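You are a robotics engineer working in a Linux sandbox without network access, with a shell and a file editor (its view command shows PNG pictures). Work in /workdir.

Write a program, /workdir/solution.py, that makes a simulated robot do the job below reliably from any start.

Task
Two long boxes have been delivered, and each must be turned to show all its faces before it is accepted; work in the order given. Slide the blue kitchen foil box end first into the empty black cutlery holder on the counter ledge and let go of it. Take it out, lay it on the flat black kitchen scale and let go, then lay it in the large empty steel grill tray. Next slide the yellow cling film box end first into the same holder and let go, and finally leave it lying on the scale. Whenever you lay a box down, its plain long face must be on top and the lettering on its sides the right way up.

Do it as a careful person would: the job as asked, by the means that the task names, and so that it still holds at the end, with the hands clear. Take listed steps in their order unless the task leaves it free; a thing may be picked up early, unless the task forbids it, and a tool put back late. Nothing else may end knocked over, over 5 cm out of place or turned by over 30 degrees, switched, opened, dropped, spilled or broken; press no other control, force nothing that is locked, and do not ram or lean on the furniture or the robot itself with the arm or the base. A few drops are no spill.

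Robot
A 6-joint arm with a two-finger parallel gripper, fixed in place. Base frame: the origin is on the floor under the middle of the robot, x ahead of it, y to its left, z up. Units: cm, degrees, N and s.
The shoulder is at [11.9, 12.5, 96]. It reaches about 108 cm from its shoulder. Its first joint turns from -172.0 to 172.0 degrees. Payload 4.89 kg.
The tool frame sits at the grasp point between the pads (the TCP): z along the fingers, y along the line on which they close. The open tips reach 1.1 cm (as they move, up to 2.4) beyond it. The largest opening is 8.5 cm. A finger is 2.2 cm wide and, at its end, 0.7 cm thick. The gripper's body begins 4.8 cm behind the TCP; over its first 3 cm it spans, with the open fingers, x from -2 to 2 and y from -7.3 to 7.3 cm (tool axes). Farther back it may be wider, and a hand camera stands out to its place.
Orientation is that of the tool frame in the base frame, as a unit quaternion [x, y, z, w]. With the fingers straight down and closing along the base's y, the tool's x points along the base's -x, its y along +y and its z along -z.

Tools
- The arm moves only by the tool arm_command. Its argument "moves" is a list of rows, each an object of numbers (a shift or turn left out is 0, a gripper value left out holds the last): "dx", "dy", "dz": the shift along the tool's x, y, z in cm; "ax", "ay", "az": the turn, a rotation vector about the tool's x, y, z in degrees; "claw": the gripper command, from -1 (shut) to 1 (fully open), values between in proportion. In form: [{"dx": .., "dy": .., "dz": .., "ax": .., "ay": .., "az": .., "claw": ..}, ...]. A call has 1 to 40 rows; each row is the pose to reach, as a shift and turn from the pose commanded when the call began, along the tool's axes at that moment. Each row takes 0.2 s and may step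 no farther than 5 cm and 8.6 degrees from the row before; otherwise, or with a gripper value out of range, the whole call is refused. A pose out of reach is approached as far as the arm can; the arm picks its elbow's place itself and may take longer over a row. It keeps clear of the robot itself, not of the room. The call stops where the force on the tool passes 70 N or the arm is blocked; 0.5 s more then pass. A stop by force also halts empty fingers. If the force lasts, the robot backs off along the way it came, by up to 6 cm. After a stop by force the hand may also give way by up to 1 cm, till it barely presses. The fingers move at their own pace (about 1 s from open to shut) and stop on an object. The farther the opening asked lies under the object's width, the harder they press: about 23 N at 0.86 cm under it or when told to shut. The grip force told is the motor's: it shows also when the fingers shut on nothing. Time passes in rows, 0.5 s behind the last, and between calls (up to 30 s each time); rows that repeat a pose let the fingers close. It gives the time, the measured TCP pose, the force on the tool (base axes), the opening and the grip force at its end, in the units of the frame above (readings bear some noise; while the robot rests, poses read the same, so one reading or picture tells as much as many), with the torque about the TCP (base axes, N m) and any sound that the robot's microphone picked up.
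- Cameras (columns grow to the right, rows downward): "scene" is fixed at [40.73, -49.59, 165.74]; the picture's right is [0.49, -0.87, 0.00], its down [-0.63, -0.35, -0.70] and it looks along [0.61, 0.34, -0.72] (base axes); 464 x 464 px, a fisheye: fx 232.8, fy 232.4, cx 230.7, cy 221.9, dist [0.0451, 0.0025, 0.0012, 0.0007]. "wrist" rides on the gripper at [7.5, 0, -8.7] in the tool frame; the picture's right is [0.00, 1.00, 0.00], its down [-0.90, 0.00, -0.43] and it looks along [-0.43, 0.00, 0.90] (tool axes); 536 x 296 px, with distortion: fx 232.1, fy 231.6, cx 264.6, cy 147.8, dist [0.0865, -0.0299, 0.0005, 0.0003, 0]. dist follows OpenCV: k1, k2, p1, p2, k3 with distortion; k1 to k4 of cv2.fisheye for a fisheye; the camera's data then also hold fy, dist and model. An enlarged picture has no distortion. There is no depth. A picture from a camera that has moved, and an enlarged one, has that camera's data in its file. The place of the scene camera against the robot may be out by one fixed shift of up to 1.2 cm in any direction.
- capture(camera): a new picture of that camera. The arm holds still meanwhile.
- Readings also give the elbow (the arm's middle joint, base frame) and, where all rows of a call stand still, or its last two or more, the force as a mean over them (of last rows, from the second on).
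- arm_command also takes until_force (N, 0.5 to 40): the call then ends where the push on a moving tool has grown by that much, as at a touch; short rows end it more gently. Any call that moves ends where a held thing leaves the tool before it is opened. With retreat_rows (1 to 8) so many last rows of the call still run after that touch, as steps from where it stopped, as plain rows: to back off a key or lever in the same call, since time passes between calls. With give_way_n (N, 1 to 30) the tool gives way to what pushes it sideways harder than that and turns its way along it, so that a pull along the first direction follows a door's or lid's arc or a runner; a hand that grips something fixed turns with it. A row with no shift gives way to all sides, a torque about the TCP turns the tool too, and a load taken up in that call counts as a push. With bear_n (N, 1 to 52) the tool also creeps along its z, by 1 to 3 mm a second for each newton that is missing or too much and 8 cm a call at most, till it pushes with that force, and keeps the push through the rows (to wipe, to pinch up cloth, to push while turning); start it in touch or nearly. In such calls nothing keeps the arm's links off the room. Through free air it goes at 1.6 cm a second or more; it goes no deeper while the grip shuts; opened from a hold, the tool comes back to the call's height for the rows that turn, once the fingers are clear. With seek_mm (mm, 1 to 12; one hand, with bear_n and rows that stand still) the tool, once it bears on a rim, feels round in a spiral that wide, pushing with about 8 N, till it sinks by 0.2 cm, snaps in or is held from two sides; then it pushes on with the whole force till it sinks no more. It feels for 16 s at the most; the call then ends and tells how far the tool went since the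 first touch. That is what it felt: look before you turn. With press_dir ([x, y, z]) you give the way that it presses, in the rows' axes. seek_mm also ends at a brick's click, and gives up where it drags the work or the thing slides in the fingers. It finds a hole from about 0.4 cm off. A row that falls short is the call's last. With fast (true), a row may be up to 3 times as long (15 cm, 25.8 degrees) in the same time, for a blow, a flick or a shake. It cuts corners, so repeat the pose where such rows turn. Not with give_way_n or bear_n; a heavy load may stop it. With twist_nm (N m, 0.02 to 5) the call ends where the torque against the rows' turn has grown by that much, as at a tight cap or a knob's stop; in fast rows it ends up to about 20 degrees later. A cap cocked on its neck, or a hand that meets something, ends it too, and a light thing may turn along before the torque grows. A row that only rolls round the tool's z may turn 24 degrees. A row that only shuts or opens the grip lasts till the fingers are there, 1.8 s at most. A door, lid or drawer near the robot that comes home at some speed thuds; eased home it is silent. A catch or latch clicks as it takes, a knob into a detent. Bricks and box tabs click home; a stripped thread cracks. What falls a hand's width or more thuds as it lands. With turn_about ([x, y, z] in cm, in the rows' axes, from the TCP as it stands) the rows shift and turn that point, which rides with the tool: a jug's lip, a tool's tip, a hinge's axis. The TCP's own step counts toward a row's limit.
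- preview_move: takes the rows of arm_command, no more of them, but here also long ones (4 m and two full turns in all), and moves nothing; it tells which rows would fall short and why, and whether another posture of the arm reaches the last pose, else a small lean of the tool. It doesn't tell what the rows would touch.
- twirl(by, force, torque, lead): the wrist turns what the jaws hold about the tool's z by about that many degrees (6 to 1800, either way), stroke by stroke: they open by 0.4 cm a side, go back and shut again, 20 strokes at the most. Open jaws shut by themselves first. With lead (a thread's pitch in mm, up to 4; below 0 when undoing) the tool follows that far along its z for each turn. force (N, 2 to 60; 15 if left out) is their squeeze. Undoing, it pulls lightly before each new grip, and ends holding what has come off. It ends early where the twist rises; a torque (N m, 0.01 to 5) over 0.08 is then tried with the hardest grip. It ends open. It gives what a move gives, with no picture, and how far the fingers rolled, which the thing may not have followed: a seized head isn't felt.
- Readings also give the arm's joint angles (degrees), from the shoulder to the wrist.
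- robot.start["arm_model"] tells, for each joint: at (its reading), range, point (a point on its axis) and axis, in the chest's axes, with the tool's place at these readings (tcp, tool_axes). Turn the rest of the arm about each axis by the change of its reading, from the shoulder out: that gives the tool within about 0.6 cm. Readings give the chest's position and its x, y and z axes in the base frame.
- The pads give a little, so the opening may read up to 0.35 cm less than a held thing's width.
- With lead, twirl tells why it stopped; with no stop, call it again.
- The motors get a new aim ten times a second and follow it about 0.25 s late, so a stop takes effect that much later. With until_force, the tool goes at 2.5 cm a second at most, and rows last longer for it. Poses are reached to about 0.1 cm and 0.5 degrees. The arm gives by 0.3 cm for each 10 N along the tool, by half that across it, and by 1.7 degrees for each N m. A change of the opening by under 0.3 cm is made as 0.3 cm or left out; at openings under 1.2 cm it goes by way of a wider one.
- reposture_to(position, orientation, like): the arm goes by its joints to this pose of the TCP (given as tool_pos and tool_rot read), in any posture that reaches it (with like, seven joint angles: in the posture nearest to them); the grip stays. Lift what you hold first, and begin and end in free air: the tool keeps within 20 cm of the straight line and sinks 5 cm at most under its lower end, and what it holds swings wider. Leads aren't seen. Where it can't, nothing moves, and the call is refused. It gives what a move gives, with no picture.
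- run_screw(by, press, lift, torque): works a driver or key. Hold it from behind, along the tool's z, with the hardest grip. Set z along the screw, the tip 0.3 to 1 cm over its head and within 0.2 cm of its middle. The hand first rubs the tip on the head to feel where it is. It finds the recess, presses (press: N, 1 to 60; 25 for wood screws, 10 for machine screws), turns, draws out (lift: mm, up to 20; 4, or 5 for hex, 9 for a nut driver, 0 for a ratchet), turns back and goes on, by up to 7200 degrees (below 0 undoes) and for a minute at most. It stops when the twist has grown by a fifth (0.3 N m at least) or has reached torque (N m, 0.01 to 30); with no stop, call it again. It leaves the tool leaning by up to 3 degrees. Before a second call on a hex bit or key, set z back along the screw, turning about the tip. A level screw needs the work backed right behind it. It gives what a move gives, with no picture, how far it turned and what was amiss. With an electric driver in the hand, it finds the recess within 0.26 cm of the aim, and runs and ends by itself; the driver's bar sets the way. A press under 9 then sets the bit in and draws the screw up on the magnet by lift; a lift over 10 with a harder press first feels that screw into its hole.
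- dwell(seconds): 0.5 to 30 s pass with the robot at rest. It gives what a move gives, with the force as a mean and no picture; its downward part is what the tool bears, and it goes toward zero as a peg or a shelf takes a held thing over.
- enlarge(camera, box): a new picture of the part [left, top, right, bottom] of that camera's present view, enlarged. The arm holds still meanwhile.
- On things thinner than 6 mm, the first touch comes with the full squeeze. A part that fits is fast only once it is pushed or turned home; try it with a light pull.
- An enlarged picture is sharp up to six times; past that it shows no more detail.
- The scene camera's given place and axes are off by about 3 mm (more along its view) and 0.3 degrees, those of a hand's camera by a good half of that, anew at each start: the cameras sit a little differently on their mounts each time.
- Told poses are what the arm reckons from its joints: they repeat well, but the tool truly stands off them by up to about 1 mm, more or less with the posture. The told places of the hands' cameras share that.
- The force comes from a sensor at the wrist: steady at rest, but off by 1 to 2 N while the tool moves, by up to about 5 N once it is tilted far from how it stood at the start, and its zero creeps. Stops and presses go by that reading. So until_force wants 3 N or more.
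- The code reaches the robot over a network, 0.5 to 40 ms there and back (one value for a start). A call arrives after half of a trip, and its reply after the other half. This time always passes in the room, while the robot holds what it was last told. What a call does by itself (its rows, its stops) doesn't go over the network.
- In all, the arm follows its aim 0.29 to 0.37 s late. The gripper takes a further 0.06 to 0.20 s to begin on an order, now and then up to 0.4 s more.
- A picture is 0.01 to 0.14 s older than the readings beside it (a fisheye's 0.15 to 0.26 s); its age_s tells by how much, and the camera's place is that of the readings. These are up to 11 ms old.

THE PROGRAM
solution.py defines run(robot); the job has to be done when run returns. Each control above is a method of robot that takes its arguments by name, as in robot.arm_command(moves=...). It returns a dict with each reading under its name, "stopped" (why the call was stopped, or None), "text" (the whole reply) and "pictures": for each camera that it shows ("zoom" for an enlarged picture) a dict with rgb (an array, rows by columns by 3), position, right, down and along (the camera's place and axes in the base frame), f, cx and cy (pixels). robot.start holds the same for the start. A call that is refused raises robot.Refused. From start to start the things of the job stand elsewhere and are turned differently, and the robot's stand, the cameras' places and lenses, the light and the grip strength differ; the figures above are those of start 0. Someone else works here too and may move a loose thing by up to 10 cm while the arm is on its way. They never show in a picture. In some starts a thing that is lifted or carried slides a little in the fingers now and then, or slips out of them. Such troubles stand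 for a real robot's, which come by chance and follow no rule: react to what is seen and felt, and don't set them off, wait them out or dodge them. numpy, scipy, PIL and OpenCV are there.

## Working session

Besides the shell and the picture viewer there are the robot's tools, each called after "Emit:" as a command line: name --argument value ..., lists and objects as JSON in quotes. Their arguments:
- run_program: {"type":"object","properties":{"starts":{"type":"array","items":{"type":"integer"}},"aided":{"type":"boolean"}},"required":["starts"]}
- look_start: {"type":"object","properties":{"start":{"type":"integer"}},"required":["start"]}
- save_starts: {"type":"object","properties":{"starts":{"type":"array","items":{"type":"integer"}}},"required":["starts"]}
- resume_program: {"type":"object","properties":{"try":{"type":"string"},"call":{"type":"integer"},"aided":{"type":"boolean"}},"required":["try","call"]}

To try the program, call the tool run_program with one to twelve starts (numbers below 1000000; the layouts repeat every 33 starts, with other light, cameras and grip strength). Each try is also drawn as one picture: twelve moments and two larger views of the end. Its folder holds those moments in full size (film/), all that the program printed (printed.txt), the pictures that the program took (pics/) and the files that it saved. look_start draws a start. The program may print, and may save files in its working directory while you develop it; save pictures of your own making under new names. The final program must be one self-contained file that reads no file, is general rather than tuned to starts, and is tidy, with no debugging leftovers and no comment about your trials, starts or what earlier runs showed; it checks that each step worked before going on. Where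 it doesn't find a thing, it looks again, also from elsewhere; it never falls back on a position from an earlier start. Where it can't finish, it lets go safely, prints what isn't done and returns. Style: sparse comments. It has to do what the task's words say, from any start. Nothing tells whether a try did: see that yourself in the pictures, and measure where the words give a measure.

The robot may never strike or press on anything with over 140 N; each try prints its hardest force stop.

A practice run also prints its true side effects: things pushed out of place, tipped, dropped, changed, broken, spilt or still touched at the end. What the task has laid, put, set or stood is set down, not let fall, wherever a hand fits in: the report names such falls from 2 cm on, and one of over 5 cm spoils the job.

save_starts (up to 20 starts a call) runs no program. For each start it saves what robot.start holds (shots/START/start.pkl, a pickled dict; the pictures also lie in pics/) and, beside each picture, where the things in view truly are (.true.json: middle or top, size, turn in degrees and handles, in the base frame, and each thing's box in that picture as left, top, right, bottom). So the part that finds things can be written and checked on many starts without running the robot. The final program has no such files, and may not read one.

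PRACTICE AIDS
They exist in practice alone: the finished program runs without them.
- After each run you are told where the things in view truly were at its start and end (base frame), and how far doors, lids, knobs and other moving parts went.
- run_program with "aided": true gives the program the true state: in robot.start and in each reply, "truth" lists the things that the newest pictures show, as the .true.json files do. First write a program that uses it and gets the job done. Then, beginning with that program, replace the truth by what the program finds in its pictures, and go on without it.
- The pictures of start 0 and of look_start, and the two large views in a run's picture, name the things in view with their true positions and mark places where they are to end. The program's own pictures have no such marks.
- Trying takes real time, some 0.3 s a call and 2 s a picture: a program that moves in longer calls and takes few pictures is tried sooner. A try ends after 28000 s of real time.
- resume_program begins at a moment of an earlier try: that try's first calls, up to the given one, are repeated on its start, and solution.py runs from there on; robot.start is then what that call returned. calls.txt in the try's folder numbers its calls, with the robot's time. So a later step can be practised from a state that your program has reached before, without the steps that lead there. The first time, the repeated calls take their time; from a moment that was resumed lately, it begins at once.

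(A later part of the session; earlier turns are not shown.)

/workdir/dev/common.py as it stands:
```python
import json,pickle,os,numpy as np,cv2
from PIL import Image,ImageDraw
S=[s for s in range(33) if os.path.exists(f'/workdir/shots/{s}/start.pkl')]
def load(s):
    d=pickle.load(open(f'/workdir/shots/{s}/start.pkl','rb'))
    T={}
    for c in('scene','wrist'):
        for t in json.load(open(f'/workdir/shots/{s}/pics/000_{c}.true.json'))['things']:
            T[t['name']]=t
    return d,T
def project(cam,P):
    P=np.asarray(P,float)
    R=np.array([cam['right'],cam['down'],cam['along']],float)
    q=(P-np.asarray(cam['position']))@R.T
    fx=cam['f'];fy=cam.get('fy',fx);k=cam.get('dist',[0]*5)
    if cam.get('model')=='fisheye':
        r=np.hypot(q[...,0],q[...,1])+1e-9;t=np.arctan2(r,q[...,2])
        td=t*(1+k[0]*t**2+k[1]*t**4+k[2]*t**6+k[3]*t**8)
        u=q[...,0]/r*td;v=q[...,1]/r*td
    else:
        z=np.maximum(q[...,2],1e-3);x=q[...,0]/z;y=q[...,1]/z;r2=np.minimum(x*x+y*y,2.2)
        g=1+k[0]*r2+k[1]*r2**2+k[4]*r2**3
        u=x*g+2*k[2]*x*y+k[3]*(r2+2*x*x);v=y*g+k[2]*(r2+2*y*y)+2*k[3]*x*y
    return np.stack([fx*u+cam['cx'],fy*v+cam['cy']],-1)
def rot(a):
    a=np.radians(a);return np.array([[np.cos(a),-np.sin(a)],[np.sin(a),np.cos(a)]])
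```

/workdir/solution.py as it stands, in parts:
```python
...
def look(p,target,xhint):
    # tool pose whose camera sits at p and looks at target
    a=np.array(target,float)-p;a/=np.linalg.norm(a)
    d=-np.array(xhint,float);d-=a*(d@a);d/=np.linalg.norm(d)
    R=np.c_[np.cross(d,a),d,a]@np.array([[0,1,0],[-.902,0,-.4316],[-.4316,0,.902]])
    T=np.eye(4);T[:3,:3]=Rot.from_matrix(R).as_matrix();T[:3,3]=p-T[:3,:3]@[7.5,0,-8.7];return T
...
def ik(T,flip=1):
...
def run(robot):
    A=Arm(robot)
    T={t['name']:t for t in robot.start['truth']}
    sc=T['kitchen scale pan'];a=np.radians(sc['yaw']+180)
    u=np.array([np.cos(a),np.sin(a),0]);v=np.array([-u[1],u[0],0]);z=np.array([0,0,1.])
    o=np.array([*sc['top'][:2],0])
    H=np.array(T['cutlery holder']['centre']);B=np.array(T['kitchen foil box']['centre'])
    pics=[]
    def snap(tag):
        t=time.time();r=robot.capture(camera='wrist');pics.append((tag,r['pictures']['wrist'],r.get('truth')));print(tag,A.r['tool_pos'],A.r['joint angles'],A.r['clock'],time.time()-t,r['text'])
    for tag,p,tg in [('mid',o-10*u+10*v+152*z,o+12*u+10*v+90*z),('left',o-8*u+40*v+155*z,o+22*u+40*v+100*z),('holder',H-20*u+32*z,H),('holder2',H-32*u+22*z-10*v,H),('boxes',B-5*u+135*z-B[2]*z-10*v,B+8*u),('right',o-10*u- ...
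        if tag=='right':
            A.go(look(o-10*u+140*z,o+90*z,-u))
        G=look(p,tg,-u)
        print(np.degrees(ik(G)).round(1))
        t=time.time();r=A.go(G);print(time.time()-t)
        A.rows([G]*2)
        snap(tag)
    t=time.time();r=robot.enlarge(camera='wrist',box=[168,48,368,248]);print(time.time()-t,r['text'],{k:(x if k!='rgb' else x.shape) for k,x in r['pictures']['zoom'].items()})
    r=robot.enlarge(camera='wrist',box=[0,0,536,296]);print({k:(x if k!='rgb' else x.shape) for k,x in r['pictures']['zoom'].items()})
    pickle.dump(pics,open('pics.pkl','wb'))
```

Emit:
run_program --starts '[1]' --aided true

```text
start 1: the program crashed; ended at 8 s after 8 calls; force stops 0; side effects: none; picture: runs/005_start1/film.png
truly, at the start (base frame, cm): kitchen foil box middle [45.3, 15.3, 93.0], turned -85.0 degrees; cutlery holder middle [75.3, 21.1, 122.5], turned 46.0 degrees; kitchen scale pan top [50.0, -19.4, 91.8], turned -175.0 degrees; grill tray middle [55.8, -65.8, 91.2], turned -100.0 degrees; cling film box middle [63.8, 14.8, 93.0], turned 108.0 degrees
truly, at the end (base frame, cm): kitchen foil box middle [45.3, 15.3, 93.0], turned -85.0 degrees; cutlery holder middle [75.3, 21.1, 122.5], turned 46.0 degrees; kitchen scale pan top [50.0, -19.4, 91.8], turned -175.0 degrees; grill tray middle [55.8, -65.8, 91.2], turned -100.0 degrees; cling film box middle [63.8, 14.8, 93.0], turned 108.0 degrees; wrapped straw middle [79.8, 38.0, 126.3], turned 95.0 degrees; wrapped straw middle [81.1, 37.8, 126.7], turned 95.0 degrees; wrapped straw middle [82.4, 37.7, 127.1], turned 95.0 degrees; wrapped straw middle [83.7, 38.3, 126.3], turned 95.0 degrees; wrapped straw middle [85.0, 38.1, 126.7], turned 95.0 degrees
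[-30.7   6.9  34.7  36.7  93.5 -35.6]
5.390646934509277
mid [45.77, -9.69, 142.61] [-30.5, 7.4, 0.0, 33.9, 36.2, 93.7, -35.4] 3.3 0.6306674480438232 taken
[ 9.8 16.  15.3 34.3 90.3  4.7]
4.252203464508057
left [46.52, 20.38, 146.73] [9.5, 16.3, 0.0, 14.6, 33.8, 90.0, 4.6] 6.7 0.7180190086364746 taken
[ 6.6  nan  nan  nan 90.2  1.6]
1.5852720737457275
Traceback (most recent call last):
  File "solution.py", line 69, in run
    A.rows([G]*2)
    ~~~~~~^^^^^^^
  File "solution.py", line 26, in rows
    s.r=s.robot.arm_command(moves=rows,**kw)
        ~~~~~~~~~~~~~~~~~~~^^^^^^^^^^^^^^^^^
Refused: row 1 steps farther than a row can; nothing moved
```

```bash
cd /workdir; python3 - <<'E'
s=open('solution.py').read()
s=s.replace("('holder',H-20*u+32*z,H)","('holder',H-28*u+30*z,H)")
s=s.replace("        G=look(p,tg,-u)\n","        G=look(p,tg,-u)\n        while not ik(G)[2]>.2: p=p-u-z;G=look(p,tg,-u)\n")
open('solution.py','w').write(s)
E
```

```text
(no output)
```

Emit:
run_program --starts '[1]' --aided true

```text
start 1: the program ran to its end; ended at 23 s after 24 calls; force stops 0; side effects: none; picture: runs/006_start1/film.png
truly, at the start (base frame, cm): kitchen foil box middle [45.3, 15.3, 93.0], turned -85.0 degrees; cutlery holder middle [75.3, 21.1, 122.5], turned 46.0 degrees; kitchen scale pan top [50.0, -19.4, 91.8], turned -175.0 degrees; grill tray middle [55.8, -65.8, 91.2], turned -100.0 degrees; cling film box middle [63.8, 14.8, 93.0], turned 108.0 degrees
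truly, at the end (base frame, cm): kitchen foil box middle [45.3, 15.3, 93.0], turned -85.0 degrees; cutlery holder middle [75.3, 21.1, 122.5], turned 46.0 degrees; kitchen scale pan top [50.0, -19.4, 91.8], turned -175.0 degrees; grill tray middle [55.8, -65.8, 91.2], turned -100.0 degrees; cling film box middle [63.8, 14.8, 93.0], turned 108.0 degrees; kitchen scale middle [49.9, -17.6, 90.9], turned -175.0 degrees; kitchen scale tare button middle [43.7, -9.5, 91.9], slid to -0.0 (shut 0.0, open 0.2); dinner plate middle [85.7, -7.0, 115.8], turned -49.0 degrees; dinner plate middle [85.6, -6.9, 116.7], turned 88.0 degrees; dinner plate middle [85.6, -7.0, 117.7], turned -133.0 degrees; dinner plate middle [85.6, -7.0, 118.6], turned -132.0 degrees; dinner plate middle [85.6, -7.0, 119.5], turned -102.0 degrees; dinner plate middle [85.6, -7.0, 120.4], turned 133.0 degrees; dinner plate middle [87.6, -31.5, 115.8], turned -26.0 degrees; dinner plate middle [87.6, -31.4, 116.7], turned 67.0 degrees; dinner plate middle [87.6, -31.4, 117.6], turned -129.0 degrees
truly, parts that move: kitchen scale tare button slides from 0 (shut) to 2 (open) mm: -0 at the start, -0 to -0 on the way, -0 at the end
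[-30.7   6.9  34.7  36.7  93.5 -35.6]
3.81606125831604
mid [45.68, -9.68, 142.57] [-30.5, 7.2, 0.0, 34.3, 36.4, 93.8, -35.6] 3.3 0.582979679107666 taken
[ 9.8 16.  15.3 34.3 90.3  4.7]
3.905736207962036
left [46.47, 20.48, 146.7] [9.8, 15.7, 0.0, 16.0, 34.9, 90.4, 4.9] 6.6 0.6725621223449707 taken
[ 7.  14.  27.6 59.1 90.6  1.9]
2.154287338256836
holder [57.17, 19.55, 146.46] [7.1, 13.9, 0.0, 27.9, 59.4, 90.8, 2.0] 8.9 0.9008123874664307 taken
[-18.6 -10.3  71.1  79.5  58.6 -12.2]
3.1095166206359863
holder2 [54.8, 11.09, 140.57] [-18.5, -10.5, 0.0, 71.4, 80.1, 58.7, -11.9] 11.4 1.313197135925293 taken
[-14.1  -4.8  76.   58.3  80.4 -21.2]
3.3017263412475586
boxes [47.05, 7.74, 125.48] [-13.9, -4.7, 0.0, 75.9, 58.2, 80.5, -20.9] 14.3 0.6103081703186035 taken
[-55.5  27.2  24.   57.3 100.2 -60.5]
3.7128219604492188
right [48.99, -46.27, 135.67] [-55.4, 27.1, 0.0, 24.3, 57.6, 100.3, -60.2] 19.4 0.4971017837524414 taken
[-37.9  -0.9  92.8  83.4  97.8 -42.3]
4.09589409828186
scale [47.62, -19.64, 111.99] [-38.0, -0.7, 0.0, 92.6, 83.2, 97.7, -42.3] 22.8 0.5215411186218262 taken
0.458906888961792 1.49 times; it has an f, cx and cy of its own {'position': array([ 42.08, -20.16, 122.  ]), 'right': array([-0.0869,  0.9962,  0.0048]), 'down': array([0.9673, 0.0832, 0.2395]), 'along': array([ 0.2382,  0.0255, -0.9709]), 'f': 344.9, 'cx': 263.1, 'cy': 146.4, 'age_s': 0.017, 'rgb': (294, 536, 3)}
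{'position': array([ 42.08, -20.16, 122.  ]), 'right': array([-0.0869,  0.9962,  0.0048]), 'down': array([0.9673, 0.0832, 0.2395]), 'along': array([ 0.2382,  0.0255, -0.9709]), 'f': 236.3, 'cx': 265.4, 'cy': 146.6, 'age_s': 0.017, 'rgb': (294, 536, 3)}
```

```bash
cd /workdir; ls runs/006_start1 runs/006_start1/pics runs/006_start1/film; cat runs/006_start1/calls.txt | head -5; python3 - <<'E'
import pickle,numpy as np,cv2
from PIL import Image
P=pickle.load(open('runs/006_start1/pics.pkl','rb'))
ims=[cv2.resize(p[1]['rgb'],None,fx=1.5,fy=1.5,interpolation=cv2.INTER_CUBIC) for p in P]+[np.zeros((444,804,3),np.uint8)]
Image.fromarray(np.vstack([np.hstack(ims[i:i+2]) for i in range(0,8,2)])).save('dev/a.png')
seen={}
for p in P:
    for t in p[2]: seen[t['name']+str(t.get('centre'))]=t
for k,t in seen.items():
    if 'plate' not in k: print(t)
print([t for k,t in seen.items() if 'plate' in k][-1])
E
```

```text
runs/006_start1:
calls.txt
film
film.png
pics
pics.pkl
printed.txt
solution.py

runs/006_start1/film:
00_0s.png
01_0s.png
02_6s.png
03_6s.png
04_6s.png
05_11s.png
06_11s.png
07_18s.png
08_18s.png
09_18s.png
10_23s.png
11_23s.png

runs/006_start1/pics:
000_scene.json
000_scene.png
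000_wrist.json
000_wrist.png
003_wrist.json
003_wrist.png
007_wrist.json
007_wrist.png
010_wrist.json
010_wrist.png
014_wrist.json
014_wrist.png
017_wrist.json
017_wrist.png
022_wrist.json
022_wrist.png
025_wrist.json
025_wrist.png
026_zoom.json
026_zoom.png
027_zoom.json
027_zoom.png
1 2.2 s arm_command
2 3.3 s arm_command
3 3.3 s capture
4 5.6 s arm_command
5 6.6 s arm_command
{'name': 'kitchen foil box', 'centre': [45.3, 15.3, 93.0], 'size': [34.0, 6.0, 6.0], 'yaw': -85.0, 'tilt': 0, 'foot_top_z': [90.0, 96.0]}
{'name': 'cutlery holder', 'centre': [75.3, 21.1, 122.5], 'size': [13.5, 10.0, 15.0], 'yaw': 46.0, 'tilt': 0, 'foot_top_z': [115.0, 130.0]}
{'name': 'kitchen scale pan', 'top': [50.0, -19.4, 91.8], 'size': [14.6, 14.0], 'yaw': -175.0}
{'name': 'grill tray', 'centre': [55.8, -65.8, 91.2], 'size': [36.0, 24.0, 2.5], 'yaw': -100.0, 'tilt': 0, 'foot_top_z': [90.0, 92.5]}
{'name': 'cling film box', 'centre': [63.8, 14.8, 93.0], 'size': [34.0, 6.0, 6.0], 'yaw': 108.0, 'tilt': 0, 'foot_top_z': [90.0, 96.0]}
{'name': 'wrapped straw', 'centre': [79.8, 38.0, 126.3], 'size': [0.5, 1.1, 25.0], 'yaw': 95.0, 'tilt': 30, 'foot_top_z': [115.4, 137.3]}
{'name': 'wrapped straw', 'centre': [81.1, 37.8, 126.7], 'size': [0.5, 1.1, 25.0], 'yaw': 95.0, 'tilt': 26, 'foot_top_z': [115.4, 138.1]}
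{'name': 'wrapped straw', 'centre': [82.4, 37.7, 127.1], 'size': [0.5, 1.1, 25.0], 'yaw': 95.0, 'tilt': 22, 'foot_top_z': [115.4, 138.8]}
{'name': 'wrapped straw', 'centre': [83.7, 38.3, 126.3], 'size': [0.5, 1.1, 25.0], 'yaw': 95.0, 'tilt': 30, 'foot_top_z': [115.4, 137.3]}
{'name': 'wrapped straw', 'centre': [85.0, 38.1, 126.7], 'size': [0.5, 1.1, 25.0], 'yaw': 95.0, 'tilt': 26, 'foot_top_z': [115.4, 138.1]}
{'name': 'wrapped straw', 'centre': [86.3, 38.0, 127.1], 'size': [0.5, 1.1, 25.0], 'yaw': 95.0, 'tilt': 22, 'foot_top_z': [115.4, 138.8]}
{'name': 'small paper napkin', 'centre': [89.8, 28.8, 125.4], 'corners': [[85.9, 33.9, 125.4], [86.8, 23.1, 125.4], [93.6, 23.6, 125.4], [92.7, 34.4, 125.4]], 'top_z': 125.4, 'own_corners': [[93.6, 23.6, 125.4], [92.7, 34.4, 125.4], [85.9, 33.9, 125.4], [86.8, 23.1, 125.4]], 'lies_open': 1.0}
{'name': 'wrapped straw', 'centre': [87.6, 38.6, 126.3], 'size': [0.5, 1.1, 25.0], 'yaw': 95.0, 'tilt': 30, 'foot_top_z': [115.4, 137.3]}
{'name': 'wrapped straw', 'centre': [88.9, 38.4, 126.7], 'size': [0.5, 1.1, 25.0], 'yaw': 95.0, 'tilt': 26, 'foot_top_z': [115.4, 138.1]}
{'name': 'wrapped straw', 'centre': [90.3, 38.3, 127.1], 'size': [0.5, 1.1, 25.0], 'yaw': 95.0, 'tilt': 22, 'foot_top_z': [115.4, 138.8]}
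{'name': 'napkin dispenser', 'centre': [89.8, 28.8, 120.7], 'size': [12.5, 8.5, 11.5], 'yaw': 95.0, 'tilt': 0, 'foot_top_z': [115.0, 126.5]}
{'name': 'kitchen scale tare button', 'centre': [43.7, -9.5, 91.9], 'handles': [[43.7, -9.5, 92.1]], 'moves': 'slides', 'axis': [0.0, 0.0, -1.0], 'now': -0.0, 'shut_open': [0.0, 0.2]}
{'name': 'kitchen scale', 'centre': [49.9, -17.6, 90.9], 'size': [17.0, 22.0, 1.8], 'yaw': -175.0, 'tilt': 0, 'foot_top_z': [90.0, 91.8]}
{'name': 'dinner plate', 'centre': [87.6, -31.4, 117.6], 'size': [23.6, 23.6, 1.6], 'yaw': -129.0, 'tilt': 0, 'foot_top_z': [116.8, 118.5]}
```

View /workdir/dev/a.png

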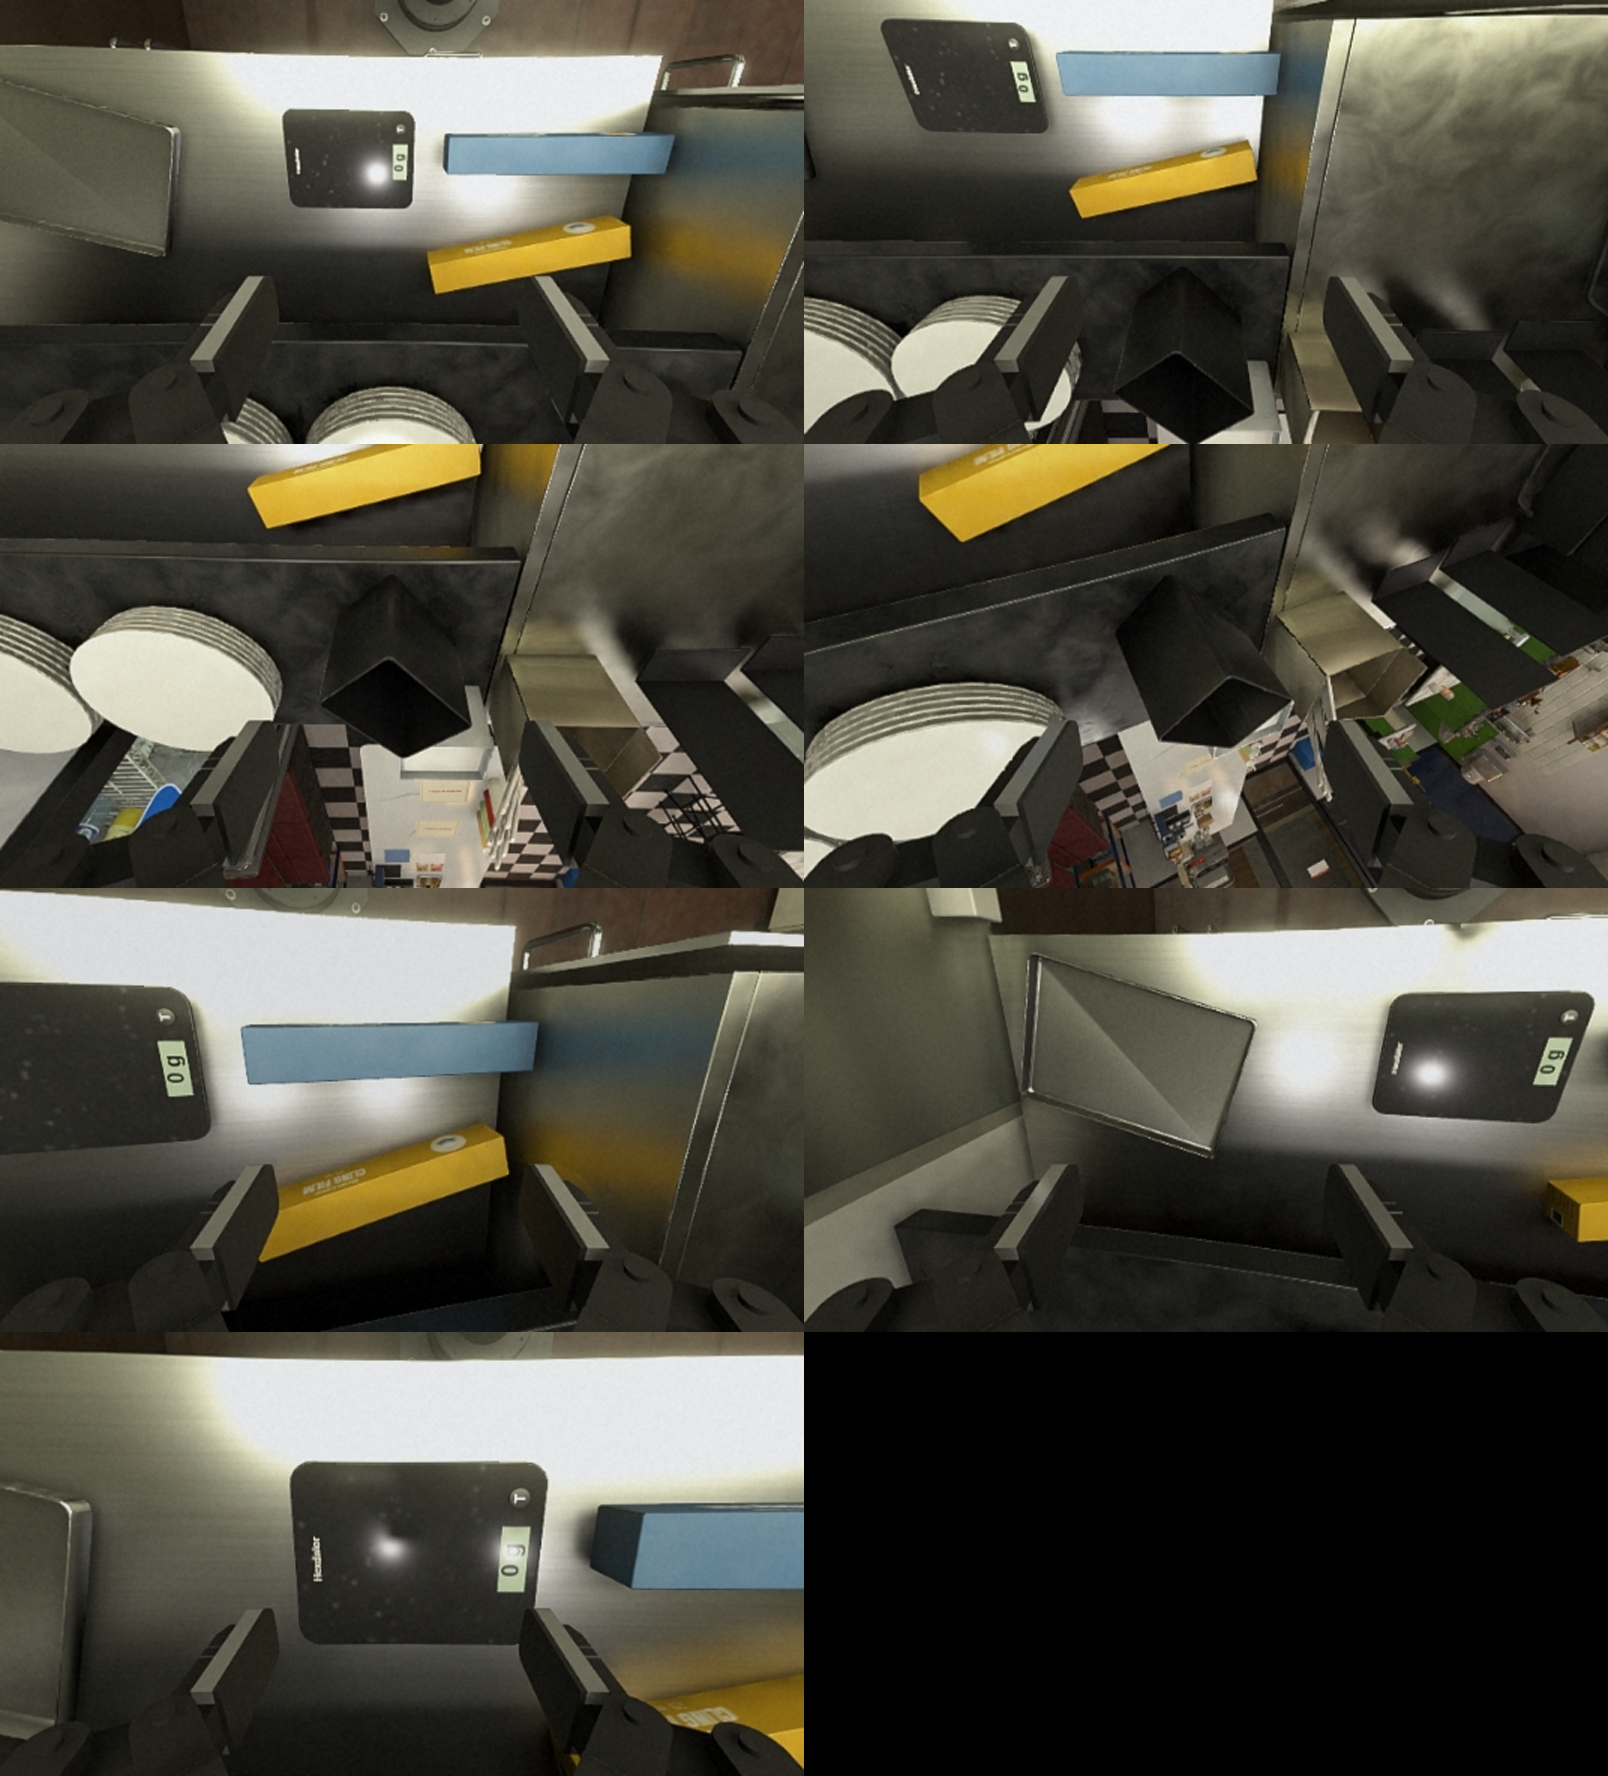

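```bash
cd /workdir/dev; cat >> common.py <<'E'
def ray(cam,uv):
    uv=np.asarray(uv,float).reshape(-1,1,2);K=np.array([[cam['f'],0,cam['cx']],[0,cam.get('fy',cam['f']),cam['cy']],[0,0,1.]])
    k=np.array(cam.get('dist',[0]*5),float)
    p=(cv2.fisheye.undistortPoints(uv,K,k) if cam.get('model')=='fisheye' else cv2.undistortPoints(uv,K,k)).reshape(-1,2)
    d=np.c_[p,np.ones(len(p))]@np.array([cam['right'],cam['down'],cam['along']]);return d/np.linalg.norm(d,axis=1)[:,None]
def tri(obs):
    A=0;b=0
    for cam,uv in obs:
        d=ray(cam,uv)[0];M=np.eye(3)-np.outer(d,d);A=A+M;b=b+M@cam['position']
    return np.linalg.solve(A,b)
def onz(cam,uv,z):
    d=ray(cam,uv)[0];return cam['position']+d*(z-cam['position'][2])/d[2]
E
cat > t1.py <<'E'
from common import *
P=[p[1] for p in pickle.load(open('../runs/006_start1/pics.pkl','rb'))]
def ob(x,y):
    i=int(y//444)*2+int(x//804);return P[i],((x%804+.5)/1.5-.5,(y%444+.5)/1.5-.5)
c0=onz(*ob(515,927),90);print(c0,tri([ob(662,57),ob(515,927)]))
c1=onz(*ob(990,935),90);a=np.degrees(np.arctan2(*(c0-c1)[[1,0]]))-90;print(a);a=5
f=lambda p:np.r_[(p[:2]-c0[:2])@rot(a),p[2]].round(1)
print('right corner',f(c1))
print('ledge top left',f(tri([ob(742,349),ob(1288,256),ob(520,562),ob(1286,528)])))
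print('ledge bot left',f(tri([ob(1283,243),ob(516,548),ob(1276,514)])))
print('ledge right',f(onz(*ob(895,1224),115)),f(onz(*ob(917,1211),111)))
print('ledge back',f(onz(*ob(310,724),115)))
print('warmer top front',f(tri([ob(1333,22),ob(733,972)])),f(tri([ob(1357,19),ob(758,972)])))
print('warmer door',f(onz(*ob(730,935),115)),f(onz(*ob(523,972),90)))
print('handle',f(tri([ob(742,58),ob(600,926)])))
print('straw box',f(tri([ob(510,657),ob(1280,617)])),f(tri([ob(596,657),ob(1352,594)])),f(tri([ob(527,724),ob(1322,672)])))
print('wall',f(onz(*ob(1022,1112),90)),f(onz(*ob(1032,1180),90)),f(onz(*ob(1020,1100),90)))
print('counter back',f(onz(*ob(488,1262),90)))
print('socket',f(onz(*ob(1000,920),100)))
for n,p in dict(plate1=[85.6,-7,120.4],plate2=[87.6,-31.4,117],napkin=[89.8,28.8,120.7],straw=[79.8,38,126.3],straw2=[90.3,38.3,127.1],scale=[49.9,-17.6,90.9],pan=[50,-19.4,91.8],btn=[43.7,-9.5,92],robot=[0,0,0]).items(): print(n,f(np.array(p)))
ims=[]
for z,idx in((90,(0,5)),(115,(1,5))):
  row=[]
  for i in idx:
    X,Y=np.meshgrid(np.arange(80,-20,-.2),np.arange(25,-135,-.2),indexing='ij')
    uv=project(P[i],np.dstack([np.stack([X,Y],-1)@rot(a).T+c0[:2],np.full(X.shape,z)])).astype(np.float32)
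    im=cv2.remap(P[i]['rgb'],uv[...,0],uv[...,1],cv2.INTER_LINEAR);im=((im/255.)**.6*255).astype(np.uint8)
    for g in range(-10,80,10): cv2.putText(im,str(g),(0,(80-g)*5),0,.35,(255,0,0)); im[(80-g)*5,::6]=(255,0,0)
    for g in range(-130,25,10): cv2.putText(im,str(g),((25-g)*5,10),0,.35,(255,0,0)); im[::6,(25-g)*5]=(255,0,0)
    row.append(im)
  ims.append(np.hstack(row))
Image.fromarray(np.vstack(ims)).save('a.png')
E
python3 t1.py
```

```text
[29.63178768 30.00738591 90.        ] [29.63345115 29.98129807 90.10642599]
4.591565811516446
right corner [  -0.9 -119.2   90. ]
ledge top left [ 35.3   1.  115. ]
ledge bot left [ 34.5   0.7 113.2]
ledge right [  34.  -119.4  115. ] [  35.1 -121.   111. ]
ledge back [ 65.7 -28.  115. ]
warmer top front [  7.6   1.9 114.7] [  7.5   4.2 114.6]
warmer door [  5.3   0.5 115. ] [ 5.2  1.8 90. ]
handle [ 0.7  7.7 95.2]
straw box [ 49.2   2.7 116.1] [ 47.   12.6 118.3] [ 50.3   2.7 126.4]
wall [  28.4 -119.9   90. ] [  42.8 -120.4   90. ] [  26.  -119.8   90. ]
counter back [50.7  0.4 90. ]
socket [  -1.2 -109.6  100. ]
plate1 [ 52.5 -41.7 120.4]
plate2 [ 52.4 -66.2 117. ]
napkin [ 59.8  -6.4 120.7]
straw [ 50.7   3.6 126.3]
straw2 [ 61.2   3.  127.1]
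scale [ 16.  -49.2  90.9]
pan [ 16.  -51.   91.8]
btn [ 10.6 -40.6  92. ]
robot [-32.1 -27.3   0. ]
```

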